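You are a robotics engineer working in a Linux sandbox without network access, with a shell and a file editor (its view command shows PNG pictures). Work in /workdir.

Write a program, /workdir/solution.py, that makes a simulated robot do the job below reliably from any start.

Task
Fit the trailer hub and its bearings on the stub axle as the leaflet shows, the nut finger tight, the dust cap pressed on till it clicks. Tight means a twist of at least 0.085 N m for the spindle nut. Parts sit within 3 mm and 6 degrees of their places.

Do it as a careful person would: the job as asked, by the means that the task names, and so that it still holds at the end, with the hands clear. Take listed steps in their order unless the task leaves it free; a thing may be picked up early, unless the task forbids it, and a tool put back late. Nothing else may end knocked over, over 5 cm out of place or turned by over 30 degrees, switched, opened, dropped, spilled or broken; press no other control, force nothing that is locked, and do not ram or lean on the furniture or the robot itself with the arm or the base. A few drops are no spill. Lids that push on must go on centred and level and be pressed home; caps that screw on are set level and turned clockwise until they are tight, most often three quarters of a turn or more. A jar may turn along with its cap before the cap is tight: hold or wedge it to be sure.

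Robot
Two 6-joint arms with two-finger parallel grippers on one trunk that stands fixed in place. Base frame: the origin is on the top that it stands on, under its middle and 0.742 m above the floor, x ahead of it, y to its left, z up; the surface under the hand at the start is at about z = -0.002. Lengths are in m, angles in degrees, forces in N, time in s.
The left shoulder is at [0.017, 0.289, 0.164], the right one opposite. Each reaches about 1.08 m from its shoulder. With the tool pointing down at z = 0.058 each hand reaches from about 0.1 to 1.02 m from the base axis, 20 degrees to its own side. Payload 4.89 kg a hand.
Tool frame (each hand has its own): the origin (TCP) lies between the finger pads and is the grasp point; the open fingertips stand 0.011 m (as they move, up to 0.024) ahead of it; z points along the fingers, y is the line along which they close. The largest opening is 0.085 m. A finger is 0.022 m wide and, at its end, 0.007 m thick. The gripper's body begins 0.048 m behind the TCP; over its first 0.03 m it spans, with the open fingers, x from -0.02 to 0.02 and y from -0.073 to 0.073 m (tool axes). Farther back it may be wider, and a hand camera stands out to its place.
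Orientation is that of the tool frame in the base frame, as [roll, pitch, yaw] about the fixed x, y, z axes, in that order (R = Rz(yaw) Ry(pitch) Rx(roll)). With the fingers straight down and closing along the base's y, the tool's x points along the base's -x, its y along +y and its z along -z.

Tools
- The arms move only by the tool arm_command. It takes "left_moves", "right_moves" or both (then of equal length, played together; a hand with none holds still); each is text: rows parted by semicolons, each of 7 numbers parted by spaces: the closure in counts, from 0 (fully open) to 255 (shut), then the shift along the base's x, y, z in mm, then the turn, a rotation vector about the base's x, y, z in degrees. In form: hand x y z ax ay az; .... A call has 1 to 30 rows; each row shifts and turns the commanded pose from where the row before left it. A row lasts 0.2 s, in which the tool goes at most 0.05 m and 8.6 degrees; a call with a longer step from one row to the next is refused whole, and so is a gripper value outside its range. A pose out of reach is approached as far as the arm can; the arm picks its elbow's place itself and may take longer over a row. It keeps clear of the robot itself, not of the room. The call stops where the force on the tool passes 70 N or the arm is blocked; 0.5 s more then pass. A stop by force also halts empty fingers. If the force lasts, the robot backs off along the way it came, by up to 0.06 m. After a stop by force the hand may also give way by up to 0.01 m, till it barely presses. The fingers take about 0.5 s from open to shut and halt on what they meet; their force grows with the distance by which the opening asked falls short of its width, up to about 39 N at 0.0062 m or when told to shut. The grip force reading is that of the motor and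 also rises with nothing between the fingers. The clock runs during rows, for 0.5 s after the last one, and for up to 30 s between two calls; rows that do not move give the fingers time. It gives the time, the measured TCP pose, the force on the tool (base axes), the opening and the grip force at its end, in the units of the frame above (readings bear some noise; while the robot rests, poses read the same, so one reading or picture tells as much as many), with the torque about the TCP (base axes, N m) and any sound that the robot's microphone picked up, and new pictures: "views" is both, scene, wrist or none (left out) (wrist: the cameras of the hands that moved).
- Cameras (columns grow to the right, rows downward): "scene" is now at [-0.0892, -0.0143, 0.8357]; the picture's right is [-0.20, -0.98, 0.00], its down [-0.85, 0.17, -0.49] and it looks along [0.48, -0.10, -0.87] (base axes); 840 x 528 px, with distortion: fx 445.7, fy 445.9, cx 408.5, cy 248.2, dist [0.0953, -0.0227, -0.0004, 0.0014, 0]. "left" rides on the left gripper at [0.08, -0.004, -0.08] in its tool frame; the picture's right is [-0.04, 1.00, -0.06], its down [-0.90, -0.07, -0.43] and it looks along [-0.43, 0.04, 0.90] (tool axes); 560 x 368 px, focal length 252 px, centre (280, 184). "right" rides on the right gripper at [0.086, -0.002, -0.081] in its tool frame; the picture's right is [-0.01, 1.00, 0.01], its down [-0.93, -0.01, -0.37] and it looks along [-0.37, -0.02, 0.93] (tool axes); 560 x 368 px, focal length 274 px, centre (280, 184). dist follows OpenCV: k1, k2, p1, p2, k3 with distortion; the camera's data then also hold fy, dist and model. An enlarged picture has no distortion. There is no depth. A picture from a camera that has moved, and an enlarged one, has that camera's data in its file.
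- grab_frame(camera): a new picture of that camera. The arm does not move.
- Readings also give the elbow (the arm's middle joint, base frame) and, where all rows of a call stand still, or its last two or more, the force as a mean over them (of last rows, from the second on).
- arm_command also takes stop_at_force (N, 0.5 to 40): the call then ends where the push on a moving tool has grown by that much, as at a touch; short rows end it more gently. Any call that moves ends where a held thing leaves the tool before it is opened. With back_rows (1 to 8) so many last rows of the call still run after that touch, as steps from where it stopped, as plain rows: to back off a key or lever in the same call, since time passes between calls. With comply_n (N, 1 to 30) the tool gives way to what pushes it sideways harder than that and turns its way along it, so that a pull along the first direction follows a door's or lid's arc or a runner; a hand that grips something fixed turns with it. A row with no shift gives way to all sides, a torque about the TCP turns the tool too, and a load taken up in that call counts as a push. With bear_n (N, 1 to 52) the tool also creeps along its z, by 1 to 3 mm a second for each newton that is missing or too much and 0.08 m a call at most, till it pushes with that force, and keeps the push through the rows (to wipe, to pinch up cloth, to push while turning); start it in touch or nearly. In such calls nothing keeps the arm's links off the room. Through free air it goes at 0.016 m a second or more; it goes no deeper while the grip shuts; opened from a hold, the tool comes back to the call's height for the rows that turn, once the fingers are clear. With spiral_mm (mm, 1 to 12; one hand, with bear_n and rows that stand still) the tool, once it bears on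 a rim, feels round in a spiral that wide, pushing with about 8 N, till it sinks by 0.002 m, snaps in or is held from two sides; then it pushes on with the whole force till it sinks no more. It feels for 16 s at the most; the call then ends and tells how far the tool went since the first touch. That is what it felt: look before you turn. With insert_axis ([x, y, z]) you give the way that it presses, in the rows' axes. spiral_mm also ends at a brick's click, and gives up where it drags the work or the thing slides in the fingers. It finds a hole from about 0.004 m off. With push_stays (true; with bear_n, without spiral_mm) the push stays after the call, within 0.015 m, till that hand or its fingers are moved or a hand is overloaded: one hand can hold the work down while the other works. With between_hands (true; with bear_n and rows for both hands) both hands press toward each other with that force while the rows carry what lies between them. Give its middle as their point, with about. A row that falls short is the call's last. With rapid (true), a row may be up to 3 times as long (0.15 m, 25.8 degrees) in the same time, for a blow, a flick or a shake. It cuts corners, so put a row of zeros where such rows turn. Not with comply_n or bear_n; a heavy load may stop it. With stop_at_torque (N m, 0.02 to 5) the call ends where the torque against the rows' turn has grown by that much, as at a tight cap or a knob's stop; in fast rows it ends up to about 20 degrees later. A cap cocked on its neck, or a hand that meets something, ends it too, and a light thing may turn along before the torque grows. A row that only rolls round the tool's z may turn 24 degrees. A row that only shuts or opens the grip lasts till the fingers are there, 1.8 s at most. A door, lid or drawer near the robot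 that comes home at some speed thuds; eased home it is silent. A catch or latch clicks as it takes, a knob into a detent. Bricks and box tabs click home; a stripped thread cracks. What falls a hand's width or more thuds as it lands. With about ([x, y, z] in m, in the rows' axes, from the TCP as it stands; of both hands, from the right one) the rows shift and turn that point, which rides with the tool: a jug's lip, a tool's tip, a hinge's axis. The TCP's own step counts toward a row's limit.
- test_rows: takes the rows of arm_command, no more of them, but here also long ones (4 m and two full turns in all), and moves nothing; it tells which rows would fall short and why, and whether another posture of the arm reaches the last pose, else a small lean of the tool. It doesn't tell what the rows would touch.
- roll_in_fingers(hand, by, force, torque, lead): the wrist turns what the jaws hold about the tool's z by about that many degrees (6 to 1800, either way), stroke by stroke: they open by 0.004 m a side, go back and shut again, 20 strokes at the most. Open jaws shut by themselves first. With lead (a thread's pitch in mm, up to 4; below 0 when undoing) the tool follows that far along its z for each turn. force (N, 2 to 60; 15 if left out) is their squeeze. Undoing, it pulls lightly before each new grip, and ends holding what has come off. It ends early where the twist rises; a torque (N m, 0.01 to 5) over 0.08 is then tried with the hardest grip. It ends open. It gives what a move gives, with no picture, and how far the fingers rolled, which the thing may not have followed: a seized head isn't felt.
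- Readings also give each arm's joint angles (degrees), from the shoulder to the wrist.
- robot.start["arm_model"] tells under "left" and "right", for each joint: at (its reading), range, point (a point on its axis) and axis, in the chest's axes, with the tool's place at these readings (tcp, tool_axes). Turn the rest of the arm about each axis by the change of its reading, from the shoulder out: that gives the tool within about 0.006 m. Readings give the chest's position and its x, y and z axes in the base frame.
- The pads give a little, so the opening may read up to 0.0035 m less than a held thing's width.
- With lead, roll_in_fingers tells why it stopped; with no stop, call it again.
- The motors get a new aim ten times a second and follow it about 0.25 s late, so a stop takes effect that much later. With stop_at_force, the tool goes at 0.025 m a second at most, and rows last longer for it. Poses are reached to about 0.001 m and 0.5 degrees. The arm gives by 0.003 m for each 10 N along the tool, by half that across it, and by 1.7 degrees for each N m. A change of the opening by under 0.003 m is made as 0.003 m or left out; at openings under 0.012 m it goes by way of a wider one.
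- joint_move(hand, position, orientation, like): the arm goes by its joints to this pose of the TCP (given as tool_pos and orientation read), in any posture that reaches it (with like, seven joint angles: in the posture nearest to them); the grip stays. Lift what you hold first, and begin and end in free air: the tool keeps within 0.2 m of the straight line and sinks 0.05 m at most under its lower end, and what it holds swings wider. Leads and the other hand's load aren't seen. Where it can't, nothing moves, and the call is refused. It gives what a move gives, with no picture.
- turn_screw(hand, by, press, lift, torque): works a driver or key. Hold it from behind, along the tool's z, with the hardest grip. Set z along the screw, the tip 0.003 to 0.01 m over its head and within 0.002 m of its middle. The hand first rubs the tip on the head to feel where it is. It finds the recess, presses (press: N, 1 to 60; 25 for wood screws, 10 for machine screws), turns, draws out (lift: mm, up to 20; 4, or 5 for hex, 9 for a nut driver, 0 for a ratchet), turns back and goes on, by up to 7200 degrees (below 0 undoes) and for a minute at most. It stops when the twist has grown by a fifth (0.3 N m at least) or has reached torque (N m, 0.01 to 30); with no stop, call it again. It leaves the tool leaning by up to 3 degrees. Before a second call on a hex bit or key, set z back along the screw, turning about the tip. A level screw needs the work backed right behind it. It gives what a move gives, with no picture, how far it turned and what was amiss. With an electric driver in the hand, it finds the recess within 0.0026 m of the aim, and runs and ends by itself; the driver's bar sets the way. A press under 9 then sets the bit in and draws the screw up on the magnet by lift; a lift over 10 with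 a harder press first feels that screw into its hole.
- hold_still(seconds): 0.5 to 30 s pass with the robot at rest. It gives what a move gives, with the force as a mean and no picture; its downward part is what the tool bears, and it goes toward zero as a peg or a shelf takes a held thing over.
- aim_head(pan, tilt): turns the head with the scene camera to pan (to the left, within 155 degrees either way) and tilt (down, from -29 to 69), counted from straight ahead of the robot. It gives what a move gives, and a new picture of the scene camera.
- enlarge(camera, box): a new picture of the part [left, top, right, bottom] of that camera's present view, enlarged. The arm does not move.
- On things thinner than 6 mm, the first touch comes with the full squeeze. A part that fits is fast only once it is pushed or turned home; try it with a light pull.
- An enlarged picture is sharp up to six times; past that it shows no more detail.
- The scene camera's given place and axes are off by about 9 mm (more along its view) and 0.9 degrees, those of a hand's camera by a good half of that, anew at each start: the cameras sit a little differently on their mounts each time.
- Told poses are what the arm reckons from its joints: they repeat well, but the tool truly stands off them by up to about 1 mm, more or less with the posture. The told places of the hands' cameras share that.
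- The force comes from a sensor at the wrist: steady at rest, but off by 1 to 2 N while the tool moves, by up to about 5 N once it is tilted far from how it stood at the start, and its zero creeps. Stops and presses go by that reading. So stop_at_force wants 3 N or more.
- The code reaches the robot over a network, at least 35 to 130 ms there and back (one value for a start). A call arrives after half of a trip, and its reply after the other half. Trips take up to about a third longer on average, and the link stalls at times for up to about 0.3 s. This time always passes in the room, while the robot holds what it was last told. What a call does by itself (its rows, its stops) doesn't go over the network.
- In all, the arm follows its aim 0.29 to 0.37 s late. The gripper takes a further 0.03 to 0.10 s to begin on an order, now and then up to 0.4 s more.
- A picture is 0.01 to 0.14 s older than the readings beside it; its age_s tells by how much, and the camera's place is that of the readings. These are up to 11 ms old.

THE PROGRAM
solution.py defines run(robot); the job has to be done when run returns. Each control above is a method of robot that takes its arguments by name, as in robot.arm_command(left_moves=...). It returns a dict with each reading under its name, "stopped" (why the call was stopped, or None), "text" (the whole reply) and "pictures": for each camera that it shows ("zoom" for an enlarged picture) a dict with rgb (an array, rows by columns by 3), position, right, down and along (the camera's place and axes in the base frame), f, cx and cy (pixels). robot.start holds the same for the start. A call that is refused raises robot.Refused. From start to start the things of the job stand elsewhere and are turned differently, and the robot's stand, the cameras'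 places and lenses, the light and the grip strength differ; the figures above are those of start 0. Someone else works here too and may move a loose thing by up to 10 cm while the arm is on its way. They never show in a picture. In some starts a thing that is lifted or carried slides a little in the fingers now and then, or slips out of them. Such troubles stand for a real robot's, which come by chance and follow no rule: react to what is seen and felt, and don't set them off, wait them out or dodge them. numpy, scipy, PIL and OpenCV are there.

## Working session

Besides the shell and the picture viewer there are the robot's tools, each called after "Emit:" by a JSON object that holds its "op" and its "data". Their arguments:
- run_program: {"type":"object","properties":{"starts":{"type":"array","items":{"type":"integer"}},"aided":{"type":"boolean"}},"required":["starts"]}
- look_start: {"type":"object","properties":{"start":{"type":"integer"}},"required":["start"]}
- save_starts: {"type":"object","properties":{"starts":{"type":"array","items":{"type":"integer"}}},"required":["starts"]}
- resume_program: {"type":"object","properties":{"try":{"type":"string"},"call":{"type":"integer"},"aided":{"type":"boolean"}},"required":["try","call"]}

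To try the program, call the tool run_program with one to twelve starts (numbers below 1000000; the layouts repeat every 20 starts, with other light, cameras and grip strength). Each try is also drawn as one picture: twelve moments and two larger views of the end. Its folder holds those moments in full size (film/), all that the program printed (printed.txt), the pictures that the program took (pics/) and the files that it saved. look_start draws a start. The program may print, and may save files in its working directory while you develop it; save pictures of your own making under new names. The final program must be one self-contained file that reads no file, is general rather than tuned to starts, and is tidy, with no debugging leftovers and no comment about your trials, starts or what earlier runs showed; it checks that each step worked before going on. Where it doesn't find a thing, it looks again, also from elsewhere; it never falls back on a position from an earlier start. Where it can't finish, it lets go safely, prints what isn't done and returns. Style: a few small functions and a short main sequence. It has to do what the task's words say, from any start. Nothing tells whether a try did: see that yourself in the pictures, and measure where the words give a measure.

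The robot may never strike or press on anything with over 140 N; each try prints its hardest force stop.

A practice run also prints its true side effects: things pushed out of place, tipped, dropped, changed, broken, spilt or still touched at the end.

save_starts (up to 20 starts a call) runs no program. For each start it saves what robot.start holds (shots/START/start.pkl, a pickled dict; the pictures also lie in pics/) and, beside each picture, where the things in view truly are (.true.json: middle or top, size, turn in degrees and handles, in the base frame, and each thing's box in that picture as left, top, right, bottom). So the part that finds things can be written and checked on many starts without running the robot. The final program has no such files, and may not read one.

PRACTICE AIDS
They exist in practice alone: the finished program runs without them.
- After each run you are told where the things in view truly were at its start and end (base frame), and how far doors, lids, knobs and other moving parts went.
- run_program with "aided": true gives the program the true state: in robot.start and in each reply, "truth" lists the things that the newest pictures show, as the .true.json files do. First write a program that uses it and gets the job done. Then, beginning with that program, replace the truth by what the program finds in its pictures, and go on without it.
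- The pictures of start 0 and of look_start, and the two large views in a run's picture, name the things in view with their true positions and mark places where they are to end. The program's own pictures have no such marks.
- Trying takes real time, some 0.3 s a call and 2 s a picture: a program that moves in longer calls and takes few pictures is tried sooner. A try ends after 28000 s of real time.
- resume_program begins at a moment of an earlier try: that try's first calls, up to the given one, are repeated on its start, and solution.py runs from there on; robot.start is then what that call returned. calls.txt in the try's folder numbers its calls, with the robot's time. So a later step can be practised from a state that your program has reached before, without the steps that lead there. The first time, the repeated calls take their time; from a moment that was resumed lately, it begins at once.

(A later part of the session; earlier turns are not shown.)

```bash
cd /workdir/dev; wc -l src/*; cat src/a_geometry.py src/b_shapes.py src/c_vision.py
```

```text
  106 src/a_geometry.py
   94 src/b_shapes.py
  195 src/c_vision.py
  162 src/d_arm.py
   37 src/e_bench.py
   91 src/f_axle.py
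  184 src/g_finding.py
  455 src/h_job.py
 1324 total
"""Fits a trailer hub on its stub axle: large bearing, hub, small bearing, washer, nut, retainer, cap.

Things are found by fitting the edges of their shapes to enlarged pictures. The stub axle serves as
the target against which the cameras' mounts are corrected, and gives the size of the whole kit.
"""
from collections import namedtuple
from functools import cached_property
from operator import itemgetter

import cv2
import numpy as np
from numpy.lib.stride_tricks import sliding_window_view
from scipy import ndimage
from scipy.optimize import least_squares
from scipy.spatial.transform import Rotation

MM = 0.001
UP = np.array([0.0, 0.0, 1.0])
first = itemgetter(0)


class Trouble(Exception):
    """A step did not work; it may be tried again."""


# ---------------------------------------------------------------- geometry

def turn(vector):
    """Rotation matrix of a rotation vector in degrees."""
    return Rotation.from_rotvec(np.array(vector, float), degrees=True).as_matrix()


def turn_of(matrix):
    return Rotation.from_matrix(matrix).as_rotvec(degrees=True)


def lean_of(axis):
    """Rotation vector that tips the vertical onto axis."""
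    side = np.cross(UP, axis) + [1e-12, 0, 0]
    return side / norm(side) * np.degrees(np.arctan2(norm(side), axis[2]))


def norm(vectors):
    return np.linalg.norm(vectors, axis=-1)


def unit(vectors):
    return vectors / (norm(vectors)[..., None] + 1e-12)


def wrap(angle, period=360):
    return (angle + period / 2) % period - period / 2


def circle(radius, z=0.0, count=48, start=0.0):
    angles = np.radians(start + np.arange(count) * 360 / count)
    return np.column_stack([radius * np.cos(angles), radius * np.sin(angles), np.full(count, z)])


class Pose:
    """A position p with axes R."""

    def __init__(self, p=(0, 0, 0), R=np.eye(3)):
        self.p, self.R = np.array(p, float), R

    def __matmul__(self, other):
        return Pose(self.place(other.p), self.R @ other.R)

    def place(self, points):
        return np.asarray(points) @ self.R.T + self.p

    def inverse(self):
        return Pose(-self.p @ self.R, self.R.T)

    def shifted(self, by):
        return Pose(self.p + by, self.R)

    def at_height(self, z):
        return Pose([*self.p[:2], z], self.R)

    @property
    def axis(self):
        return self.R[:, 2]

    @property
    def tilt(self):
        return norm(lean_of(self.axis))

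    @property
    def yaw(self):
        level = turn(-lean_of(self.axis)) @ self.R
        return np.degrees(np.arctan2(level[1, 0], level[0, 0]))


OVER = Pose(R=np.diag([-1.0, 1.0, -1.0]))


def upright(p, yaw=0.0, lean=(0, 0, 0)):
    return Pose(p, turn(lean) @ turn(UP * yaw))


def downward(p, yaw=0.0, lean=(0, 0, 0)):
    """Tool pose with the fingers pointing down."""
    return upright(p, yaw, lean) @ OVER


# ---------------------------------------------------------------- shapes

# Half sections as (radius, height) in mm at nominal size, the way up in which they are fitted.
SECTIONS = {
    "large bearing": [(13.7, 1.2), (14.9, 0), (21.2, 0), (23.25, 0.7), (20.25, 15.5), (18.25, 16), (14.9, 16),
                      (13.7, 14.7)],
    "hub": [(24, 0), (28, 0), (28, 13), (61.9, 13), (61.9, 20), (61.1, 21.1), (27.9, 21), (27.8, 47.6), (23.3, 48),
            (22.45, 56), (20.1, 56), (17.55, 45.2), (14.65, 45.1), (14.65, 16)],
    "small bearing": [(9.7, 1.2), (10.9, 0), (15.2, 0), (17.15, 0.4), (20.2, 15.4), (18.2, 16), (10.9, 16),
                      (9.7, 14.7)],
    "washer": [(9.75, 0.5), (18.45, 0), (18.45, 4), (10.4, 4), (9.7, 3.2)],
    "nut": [(9.25, 0), (13.5, 0), (13.5, 13), (9.25, 13)],
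    "retainer": [(16.9, 0), (17.8, 0), (17.8, 8.7), (16.95, 10.6), (9.65, 10.6), (10.2, 8.9), (15.9, 8.9), (15.9, 1.2)],
    "cap": [(0, 2), (23.9, 0), (26.5, 0), (26.5, 3.6), (24.9, 4), (25.25, 42.9), (0, 46)],
    "axle": [(0, 12), (41.8, 12), (41.8, 20), (17, 22), (17, 37), (23.4, 37), (23.4, 42.7), (20, 44), (17, 45),
             (13.45, 45), (13.45, 62), (9.45, 88), (9, 131), (6.85, 135), (0, 135)],
}
SYMMETRY = {"nut": 60, "hub": 90}
MOST_TILT = {"hub": 45, "washer": 45, "nut": 90}
STUD = [(6, 21), (6, 41.8), (4.8, 43)]
CROWN_HEIGHT = 16 * MM
AXLE_HEIGHT = 135 * MM
PLATE_SIZE = np.array([148, 148, 12]) * MM
AXLE_BOLTS = np.vstack([circle(90.4, 16.8, 4, 45), circle(33, 27.6, 4, 45)]) * MM


def edge_loops(name):
    """The closed edges of a thing at nominal size, as rings of points."""
    loops = [circle(r, z, start=3.75) * MM for r, z in SECTIONS[name] if r > 0]
    if name == "nut":
        for loop in loops[1:3]:
            loop[:, :2] /= np.cos(np.radians(wrap(33.75 + 7.5 * np.arange(48), 60)))[:, None]
    if name == "hub":
        loops += [(stud + circle(r, z, 16)) * MM for stud in circle(50, 0, 4, 45) for r, z in STUD]
    if name == "axle":
        loops += [bolt + circle(4.9 * MM, count=12) for bolt in AXLE_BOLTS]
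        rim = circle(1, 1, 160, 1)
        rim[:, :2] /= 2 * abs(rim[:, :2]).max(1, keepdims=True)
        loops.append(rim * PLATE_SIZE)
    return loops


class Shape:
    """A turned or hexagonal body, with sample points along its edges."""

    CELL = 0.25 * MM

    def __init__(self, name, scale=1.0):
        self.name, self.scale = name, scale
        section = np.array(SECTIONS[name]) * MM * scale
        self.radius = section[:, 0].max()
        self.height = CROWN_HEIGHT * scale if name == "retainer" else section[:, 1].max()
        self.loops = [loop * scale for loop in edge_loops(name)]
        self.points = np.vstack(self.loops)
        self.tangents = np.vstack([np.roll(loop, -1, 0) - np.roll(loop, 1, 0) for loop in self.loops])
        self.flanks = np.array([(r + dr / dz * up, z + up, dr / dz)
                                for (r, z), (dr, dz) in zip(section, np.diff(section, axis=0)) if dz > 2 * abs(dr)
                                for up in np.arange(1.2 * MM, dz - MM, 1.6 * MM)])
        corners = np.round(section / self.CELL).astype(np.int32) + [0, 2]
        solid = cv2.fillPoly(np.zeros(corners.max(0)[::-1] + 3, np.uint8), [corners], 1)
        self.solid = cv2.erode(solid, np.ones((3, 3), np.uint8)).astype(bool)
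        self.probe_steps = np.geomspace(0.8 * MM, self.height + self.radius, 24)

    def middle(self, pose):
        return pose.place(UP * self.height / 2)

    def lowest(self, pose):
        return pose.place(self.points)[:, 2].min()

    def posed(self, middle, R):
        return Pose(middle - R[:, 2] * self.height / 2, R)

    def flank_lines(self, eye):
        """Points and directions of the nut's corners, or of the lines where round flanks turn away from eye."""
        r, z, slope = self.flanks.T
        if self.name == "nut":
            r, angles = r / np.cos(np.pi / 6), np.outer(np.arange(6) * np.pi / 3, np.ones(len(r)))
        else:
            grazing = np.arccos(np.clip((r + slope * (eye[2] - z)) / (np.hypot(*eye[:2]) + 1e-9), -1, 1))
            angles = np.arctan2(eye[1], eye[0]) + np.outer([-1, 1], grazing)
        outward = np.dstack([np.cos(angles), np.sin(angles), 0 * angles])
        return np.vstack(outward * r[:, None] + np.outer(z, UP)), np.vstack(outward * slope[:, None] + UP)

    def edges(self, eye, every):
        """Points and directions of the edges that can be seen from eye, all in the body's own frame."""
        points, tangents = (np.vstack(pair)[::every] for pair in zip((self.points, self.tangents), self.flank_lines(eye)))
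        rays, tangents = unit(eye - points), unit(tangents)
        x, y, z = points.T[..., None] + rays.T[..., None] * self.probe_steps
        rows = np.clip(z / self.CELL + 2.5, 0, len(self.solid) - 1).astype(int)
        columns = np.minimum(np.sqrt(x * x + y * y) / self.CELL + 0.5, self.solid.shape[1] - 1).astype(int)
        seen = ~self.solid[rows, columns].any(1) & (abs((rays * tangents).sum(1)) < 0.96)
        return points[seen], tangents[seen]


# ---------------------------------------------------------------- pictures

BORDER = 100
FAINT, SEEN, SURE = 0.22, 0.28, 0.4  # shares of a shape's edges that have to be found in a picture


def correction(values):
    """Pose from a shift in mm and a turn in degrees."""
    return Pose(values[:3] * MM, turn(values[3:6]))


class View:
    """A picture together with the pose of its camera."""

    def __init__(self, picture, fix=Pose()):
        self.rgb, self.f = picture["rgb"], picture["f"]
        self.centre = np.array([picture["cx"], picture["cy"]]) - 0.5
        self.size = np.array(self.rgb.shape[1::-1])
        self.told = Pose(picture["position"], np.column_stack([picture[k] for k in ("right", "down", "along")]))
        self.pose = self.told @ fix
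        self.hidden = lambda points: np.zeros(len(points), bool)
        self.earlier, self.responses = None, {}

    def project(self, points, pose=None):
        local = (pose or self.pose).inverse().place(points)
        return local[..., :2] / np.maximum(local[..., 2:], 1e-3) * self.f + self.centre

    def on_plane(self, pixel, z):
        ray = self.pose.R @ [*(pixel - self.centre), self.f]
        return self.pose.p + ray * (z - self.pose.p[2]) / ray[2]

    def pixel_size(self, point):
        return max((point - self.pose.p) @ self.pose.axis, 0.02) / self.f

    def shows(self, pixels):
        return np.all((pixels > 2) & (pixels < self.size - 3), axis=-1)

    def colours(self, points):
        return sample(self.smooth, self.project(points)) ** 2

    @cached_property
    def smooth(self):
        return cv2.GaussianBlur(np.sqrt(self.rgb.astype(np.float32)), (0, 0), 1.0)

    @cached_property
    def slopes(self):
        return slopes(self.smooth)

    def response(self, shrink):
        """Per direction (eight in a half turn), how clearly the shrunken picture has an edge there."""
        if shrink not in self.responses:
            across, down, grain = slopes(shrunk(self.smooth, shrink))
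            xx, xy, yy = (across * across).sum(2), (across * down).sum(2), (down * down).sum(2)
            maps = [np.uint8(255 * np.maximum((xx - yy) * cos + 2 * xy * sin, 0) / (xx + yy + (5 * grain) ** 2))
                    for cos, sin, _ in circle(1, count=8).tolist()]
            self.responses[shrink] = np.pad(maps, ((0, 0), (BORDER, BORDER), (BORDER, BORDER)))
        return self.responses[shrink]

    def outline(self, shape, pose, every=1):
        """The edge points that nothing hides, their pixels and their normals in the picture."""
        own, tangents = shape.edges(pose.inverse().place(self.pose.p), every)
        points = pose.place(own)
        pixels = self.project(points)
        along = unit(self.project(pose.place(own + 0.1 * MM * tangents)) - pixels)
        seen = ~self.hidden(points)
        return points[seen], pixels[seen], along[seen, ::-1] * [1, -1]


def sample(image, pixels):
    grid = np.asarray(pixels, np.float32)
    flat = grid.reshape(-1, grid.shape[-2], 2)
    values = cv2.remap(image, flat, None, cv2.INTER_LINEAR, borderMode=cv2.BORDER_CONSTANT)
    return values.reshape(grid.shape[:-1] + image.shape[2:])


def shrunk(image, times):
    return cv2.resize(image, None, fx=1 / times, fy=1 / times, interpolation=cv2.INTER_AREA)


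def slopes(image):
    """Colour gradients across and down, and their usual size where there is no edge."""
    across, down = cv2.Sobel(image, -1, 1, 0) / 8, cv2.Sobel(image, -1, 0, 1) / 8
    grain = np.percentile(np.sqrt((across[::3, ::3] ** 2 + down[::3, ::3] ** 2).sum(2)), 40)
    return across, down, max(grain, 0.012)


def nearest_edges(view, pixels, normals, spread):
    """For each pixel, the distance along its normal to the edges near it, and how sure that is."""
    steps = np.arange(-np.ceil(2.5 * spread) - 1, np.ceil(2.5 * spread) + 2)
    lines = pixels[:, None] + normals[:, None] * steps[:, None]
    across, down, grain = view.slopes
    gx, gy = sample(across, lines), sample(down, lines)
    nx, ny = normals[:, None, :1], normals[:, None, 1:]
    strength, askew = norm(gx * nx + gy * ny), norm(gx * ny - gy * nx)[:, 1:-1]
    before, peak, after = strength[:, :-2], strength[:, 1:-1], strength[:, 2:]
    offsets = steps[1:-1] + np.clip(0.5 * (after - before) / np.maximum(2 * peak - before - after, 1e-6), -1, 1)
    weights = (peak >= before) * (peak > after) * peak ** 2 / (peak ** 2 + (3 * askew) ** 2 + (3 * grain) ** 2)
    weights = weights ** 2 * np.exp(-0.5 * (offsets / spread) ** 2)
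    return (weights * offsets).sum(1) / (weights.sum(1) + 1e-9), weights.max(1) * view.shows(pixels)


def by_direction(normals):
    """Weights that average over the edge points facing each of four ways; a score is the worst of these."""
    weights = (circle(1, 0, 8)[:4, :2] @ normals.T) ** 2
    return (weights / weights.sum(1, keepdims=True)).astype(np.float32)


def fit_pose(shape, pose, view, rise=5.0, tip=5.0):
    """Draws pose onto the edges in the view. Returns the share of its edges that were found, and the pose.

    rise (mm) and tip (degrees) say how readily the height and the tilt give way.
    """
    stiffness = np.diag(1 / np.array([5 * MM, 5 * MM, rise * MM, *np.radians([tip, tip, 5])]) ** 2)
    score = 0.0
    for spread in np.multiply([1.6, 1.2, 0.9, 0.7, 0.5, 0.4, 0.3, 0.25, 0.25], MM):
        middle = shape.middle(pose)
        points, pixels, normals = view.outline(shape, pose)
        if len(points) < 12:
            return 0.0, pose
        width = max(spread / view.pixel_size(middle), 0.9)
        offsets, sure = nearest_edges(view, pixels, normals, width)
        local = view.pose.inverse().place(points)
        gain = np.column_stack([normals, -(normals * local[:, :2]).sum(1) / local[:, 2]])
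        gain = gain * view.f / local[:, 2:] @ view.pose.R.T
        jacobian = np.hstack([gain, np.cross(points - middle, gain)])
        weighted = jacobian.T * sure / width ** 2
        step = np.linalg.solve(stiffness + weighted @ jacobian, weighted @ offsets)
        pose = shape.posed(middle + step[:3], turn(np.degrees(step[3:])) @ pose.R)
        score = float((by_direction(normals) @ sure).min())
    return score, pose


def best_spin(shape, pose, view):
    """Turns the nut or the hub about its axis to where its corners or studs suit the picture best."""

    def edges_found(spun):
        _, pixels, normals = view.outline(shape, spun)
        return nearest_edges(view, pixels, normals, 1.5)[1].mean() if len(pixels) else 0

    half = SYMMETRY[shape.name] / 2
    return max((pose @ Pose(R=turn(UP * spin)) for spin in np.arange(-half, half, 1.5)), key=edges_found)


def slide(shape, pose, view, reach, grain=0.8 * MM):
    """Slides pose level, by up to reach, to where its outline suits the picture best: (score, pose)."""
    middle = shape.middle(pose)
    shrink = max(1, round(grain / view.pixel_size(middle)))
    span = min(int(reach / view.pixel_size(middle) / shrink) + 1, BORDER // 2 - 1)
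    windows = sliding_window_view(view.response(shrink), (2 * span + 1, 2 * span + 1), axis=(1, 2))
    _, pixels, normals = view.outline(shape, pose, every=len(shape.points) // 200 + 1)
    if len(pixels) < 12:
        return 0.0, pose
    corners = np.clip((pixels + 0.5) // shrink + BORDER - span, 0, np.array(windows.shape[2:0:-1]) - 1).astype(int)
    directions = np.round(np.arctan2(normals[:, 1], normals[:, 0]) * 8 / np.pi).astype(int) % 8
    scores = np.tensordot(by_direction(normals), windows[directions, corners[:, 1], corners[:, 0]], 1)
    _, best, _, at = cv2.minMaxLoc(scores.min(0))
    target = view.on_plane(view.project(middle) + (np.array(at) - span) * shrink, middle[2])
    return best, pose.shifted(target - middle)


def best_fit(shape, guesses, view, reach, keep=15, rise=5.0):
    """Slides every guess over the view and fits the most promising ones: (score, pose).

    The first guess has the expected tilt; another tilt has to fit clearly better to be believed.
    """
    slid = [slide(shape, guess, view, reach) for guess in guesses]
    expected = fit_pose(shape, slid[0][1], view, rise, tip=0.001)
    best = max((fit_pose(shape, pose, view, rise) for _, pose in sorted(slid, key=first)[-keep:]), key=first)
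    if shape.name in SYMMETRY and best[0] > 0.15:
        expected = fit_pose(shape, best_spin(shape, expected[1], view), view, rise, tip=0.001)
        best = fit_pose(shape, best_spin(shape, best[1], view), view, rise)
    margin = 1.25 if best[1].axis @ expected[1].axis > 0 else 1
    return best if best[0] > margin * expected[0] else expected


class Camera:
    """Takes enlarged pictures. fix is the correction of its mount; carrier() the pose of what it rides on."""

    def __init__(self, robot, name, carrier=Pose):
        self.robot, self.name, self.carrier, self.fix = robot, name, carrier, Pose()
        self.whole = View(robot.grab_frame(camera=name)["pictures"][name])
        self.mount = carrier().inverse() @ self.whole.told

    def look(self, point=None, radius=None):
        """A picture of what lies within radius of point, or of the whole field of view."""
        size = self.whole.size
        half = middle = size / 2
        if point is not None:
            self.whole.pose = self.carrier() @ self.mount @ self.fix
            half = size * np.clip(radius / self.whole.pixel_size(point) / size[1], 1 / 12, 1 / 2)
            middle = np.clip(self.whole.project(point), half, size - half)
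        box = np.round([*(middle - half), *(middle + half)]).astype(int).tolist()
        return View(self.robot.enlarge(camera=self.name, box=box)["pictures"]["zoom"], self.fix)
```

```bash
cd /workdir/dev; cat src/d_arm.py src/e_bench.py
```

```text
# ---------------------------------------------------------------- arms

OPENING = 85.3 * MM
PARK_HEIGHT = 0.34


def fingertip(width):
    """How far the fingertips stand ahead of the TCP at an opening; they swing on links."""
    return np.sqrt((57.5 * MM) ** 2 - (width / 2 - 5.7 * MM) ** 2) - 33 * MM


def finger_points(width):
    return [(x * MM, side * (width / 2 + y * MM), fingertip(width) - back * MM)
            for side in (-1, 1) for x in np.linspace(-11, 11, 5) for back in range(0, 61, 10)
            for y in np.linspace(0, 7 + 0.42 * back, 3 + back // 15)]


def hand_points(width):
    """Points on the fingers, the gripper's body, its camera and the wrist, in the tool frame."""
    body = [(x, y, -0.048) for x in np.linspace(-0.02, 0.02, 5) for y in np.linspace(-1, 1, 15) * (width / 2 + 0.032)]
    camera = [(x, y, -0.062) for x in np.linspace(0.06, 0.11, 5) for y in np.linspace(-0.045, 0.045, 8)]
    wrist = [circle(0.045, -back, 24) for back in np.arange(0.078, 0.2, 0.012)]
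    return np.vstack([finger_points(width), body, camera, *wrist, circle(0.065, -0.22, 24)])


class Arm:
    """One arm. aim is the pose last commanded, pose the one last measured, held that of its load in the tool frame."""

    def __init__(self, robot, side, reading):
        self.robot, self.side, self.closure = robot, side, 0
        self.held, self.axle, self.clicked = None, None, False
        self.inward = 1 if side == "right" else -1
        model = reading["arm_model"][side]
        self.base = (np.array(model["point"][0]) + reading["chest position"]) * [1, 1, 0]
        self.wrist_offset = norm(np.subtract(model["point"][5], model["point"][4]))
        self.note(reading)
        self.aim = self.pose
        self.camera = Camera(robot, side, lambda: self.pose)

    def note(self, reply):
        def read(name):
            return np.array(reply[f"{self.side}_{name}"])

        self.pose = Pose(read("tool_pos"), Rotation.from_euler("xyz", read("orientation"), degrees=True).as_matrix())
        self.force, self.torque, self.width = read("force"), read("ft_torque"), float(read("width"))
        self.clicked |= "heard: snap" in reply["text"]
        return reply

    def heading(self, point):
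        """Direction of the forearm with the tool at point: the middle of the wrist's range of yaw."""
        x, y, _ = point - self.base
        aside = np.arcsin(min(1, self.wrist_offset / np.hypot(x, y)))
        return np.degrees(np.arctan2(y, x) - self.inward * aside)

    def path(self, start, end, step=0.04, swing=False):
        """Poses one row apart, on a straight line or swinging round the arm's base."""
        ends = []
        for pose in (start, end):
            x, y, z = pose.p - self.base
            heading = self.heading(pose.p)
            ends.append([*pose.p, np.hypot(x, y), np.degrees(np.arctan2(y, x)),
                         heading + wrap((pose @ OVER).yaw - heading), *lean_of(-pose.axis)])
        change = np.subtract(ends[1], ends[0])
        arc = np.radians(change[4]) * max(ends[0][3], ends[1][3])
        length = norm([arc, change[2], change[3]] if swing else change[:3])
        count = int(max(length / step, (abs(change[5]) + norm(change[6:])) / 8)) + 1
        return [downward(self.base + turn(UP * v[4]) @ [v[3], 0, v[2]] if swing else v[:3], v[5], v[6:])
                for v in np.linspace(*ends, count + 1)[1:]]

    def rows(self, poses):
        steps = [[*(b.p - a.p) / MM, *turn_of(b.R @ a.R.T)] for a, b in zip([self.aim, *poses], poses)]
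        text = "; ".join(f"{self.closure} " + " ".join(f"{v:.4f}" for v in step) for step in steps)
        return {f"{self.side}_moves": text}

    def can_follow(self, poses):
        """Whether the arm gets through these poses, swinging from one to the next."""
        way = []
        for start, end in zip([self.aim, *poses], poses):
            way += self.path(start, end, swing=True)[::-6][::-1]
        return "fall short" not in self.robot.test_rows(**self.rows(way))["text"]

    def follow(self, poses, **options):
        """Plays poses as rows. Returns whether a touch that was asked for ended them."""
        for start in range(0, len(poses), 30):
            batch = poses[start:start + 30]
            reply = self.note(self.robot.arm_command(**self.rows(batch), **options))
            stopped = "the arm does not reach there" if "out of reach" in reply["text"] else reply["stopped"]
            self.aim = self.pose if stopped else batch[-1]
            if stopped and "as much as was asked" in stopped:
                return True
            if stopped and "left the tool" in stopped and not self.held:
                return False
            if stopped:
                raise Trouble(stopped)
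        return False

    def error(self, goal):
        return max(norm(self.pose.p - goal.p), norm(turn_of(self.pose.R @ goal.R.T)) * MM)

    def move(self, *poses, step=0.04, swing=False):
        """Goes through free air by way of these poses, and makes sure that it has arrived."""
        goal = poses[-1]
        way = [row for start, end in zip([self.aim, *poses], poses) for row in self.path(start, end, step, swing)]
        for _ in range(3):
            self.follow(way + [goal] * 3)
            if self.error(goal) < 1.1 * MM:
                return
            if max(self.force[2], norm(self.force[:2])) > 8:
                raise Trouble("the hand has met something")
            self.aim = self.pose
            way = self.path(self.aim, goal, 0.01)
        if self.error(goal) > 3 * MM:
            raise Trouble(f"the {self.side} arm does not get there")

    def feel(self, end, force=4, step=1.5 * MM):
        """Goes slowly toward end until it touches something. Returns whether it did."""
        way = unit(end.p - self.aim.p)
        touched = self.follow(self.path(self.aim, end, step), stop_at_force=force)
        if touched:
            self.aim = end.shifted(way * ((self.pose.p - end.p) @ way))
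        return touched

    def travel(self, goal, relief, load=np.empty((0, 3)), lowest=0.0):
        """Swings over to goal, no higher than the hand and its load need to pass over the height map."""
        way = [self.aim, *self.path(self.aim, goal, 0.025, swing=True)]
        points, grown = np.vstack([hand_points(self.width), load]), cv2.dilate(relief, np.ones((13, 13), np.uint8))
        wanting = [(height_at(grown, pose.place(points)) - pose.place(points)[:, 2]).max() + pose.p[2] for pose in way]
        heights = np.maximum(ndimage.maximum_filter1d(wanting, 3) + 0.018, lowest)
        heights[[0, -1]] = np.maximum(heights[[0, -1]], [self.aim.p[2], goal.p[2]])
        heights = np.minimum(np.maximum.accumulate(heights), np.maximum.accumulate(heights[::-1])[::-1])
        clear = goal.at_height(max(goal.p[2], wanting[-1]))
        self.move(*(pose.at_height(z) for pose, z in zip(way, heights)), clear, step=0.03)
        if clear.p[2] > goal.p[2] and self.feel(goal, step=2.5 * MM):
            raise Trouble("the hand has met something")

    def jaws(self, width):
        closure = int(np.clip(round(255 * (1 - width / OPENING)), 0, 255))
        if closure != self.closure:
            self.closure = closure
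            self.follow([self.aim] * 3)

    def look(self, point=None, radius=None):
        """A picture by the hand's camera that knows what the fingers hide."""
        view, tool, width = self.camera.look(point, radius), self.pose.inverse(), self.width

        def hidden(points):
            x, y, z = np.linspace(tool.place(points), tool.place(view.pose.p), 16).T
            return ((abs(x) < 12 * MM) & (abs(y) > width / 2 - 0.5 * MM) & (z < fingertip(width) + MM)).any(1)

        view.hidden = hidden
        return view

    def park(self):
        """Swings the arm round behind its base, out of the way of the other arm and of the head's view."""
        spot = self.base + turn(UP * -138 * self.inward) @ [0.5, 0, PARK_HEIGHT]
        if norm(self.pose.p - spot) > 0.02:
            outward = (self.aim.p - self.base) * [1, 1, 0]
            drawn_in = self.aim.shifted(unit(outward) * min(0.65 - norm(outward), 0))
            self.move(drawn_in.at_height(max(self.aim.p[2], PARK_HEIGHT)))
            self.move(downward(spot, self.heading(spot)), swing=True)


# ---------------------------------------------------------------- the bench

MAP_CELL = 2 * MM
MAP_CORNER = np.array([-0.14, -0.62])
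MAP_POINTS = MAP_CORNER + np.moveaxis(np.mgrid[:480, :700], 0, -1) * MAP_CELL


def from_above(view, z):
    """The picture laid out on the map at height z, in units of the bench's own colour."""
    colours = view.colours(np.dstack([MAP_POINTS, np.full(MAP_POINTS.shape[:2], z)]))
    return colours / np.median(colours[90:330, 130:530], axis=(0, 1))


def patches(mask, trim):
    """The connected patches of a mask that survive trimming by so many cells."""
    kernel = np.ones((trim, trim), np.uint8)
    labels, count = ndimage.label(cv2.morphologyEx(ndimage.binary_fill_holes(mask).astype(np.uint8), cv2.MORPH_OPEN, kernel))
    return [labels == k + 1 for k in range(count)]


def rectangle(patch):
    """Middle, sides and yaw (within 45 degrees) of the smallest rectangle round a patch."""
    middle, sides, yaw = cv2.minAreaRect((MAP_POINTS[patch] / MM).astype(np.float32))
    sides = sides if abs(wrap(yaw, 180)) <= 45 else sides[::-1]
    return np.array(middle) * MM, np.array(sides) * MM, wrap(yaw, 90)


def blue_plates(view):
    """Rough poses of the blue squares with something in their middle, the likeliest first."""
    red, green, blue = np.moveaxis(from_above(view, PLATE_SIZE[2]), -1, 0)
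    mask = blue > 0.6 * (red + green) + 0.15
    boxes = [rectangle(patch) for patch in patches(mask, 3)]
    boxes.sort(key=lambda box: norm(box[1] - PLATE_SIZE[:2]))
    return [upright([*middle, 0], yaw) for middle, sides, yaw in boxes
            if min(sides) > 0.1 and mask[norm(MAP_POINTS - middle) < 0.04].mean() < 0.8]
```

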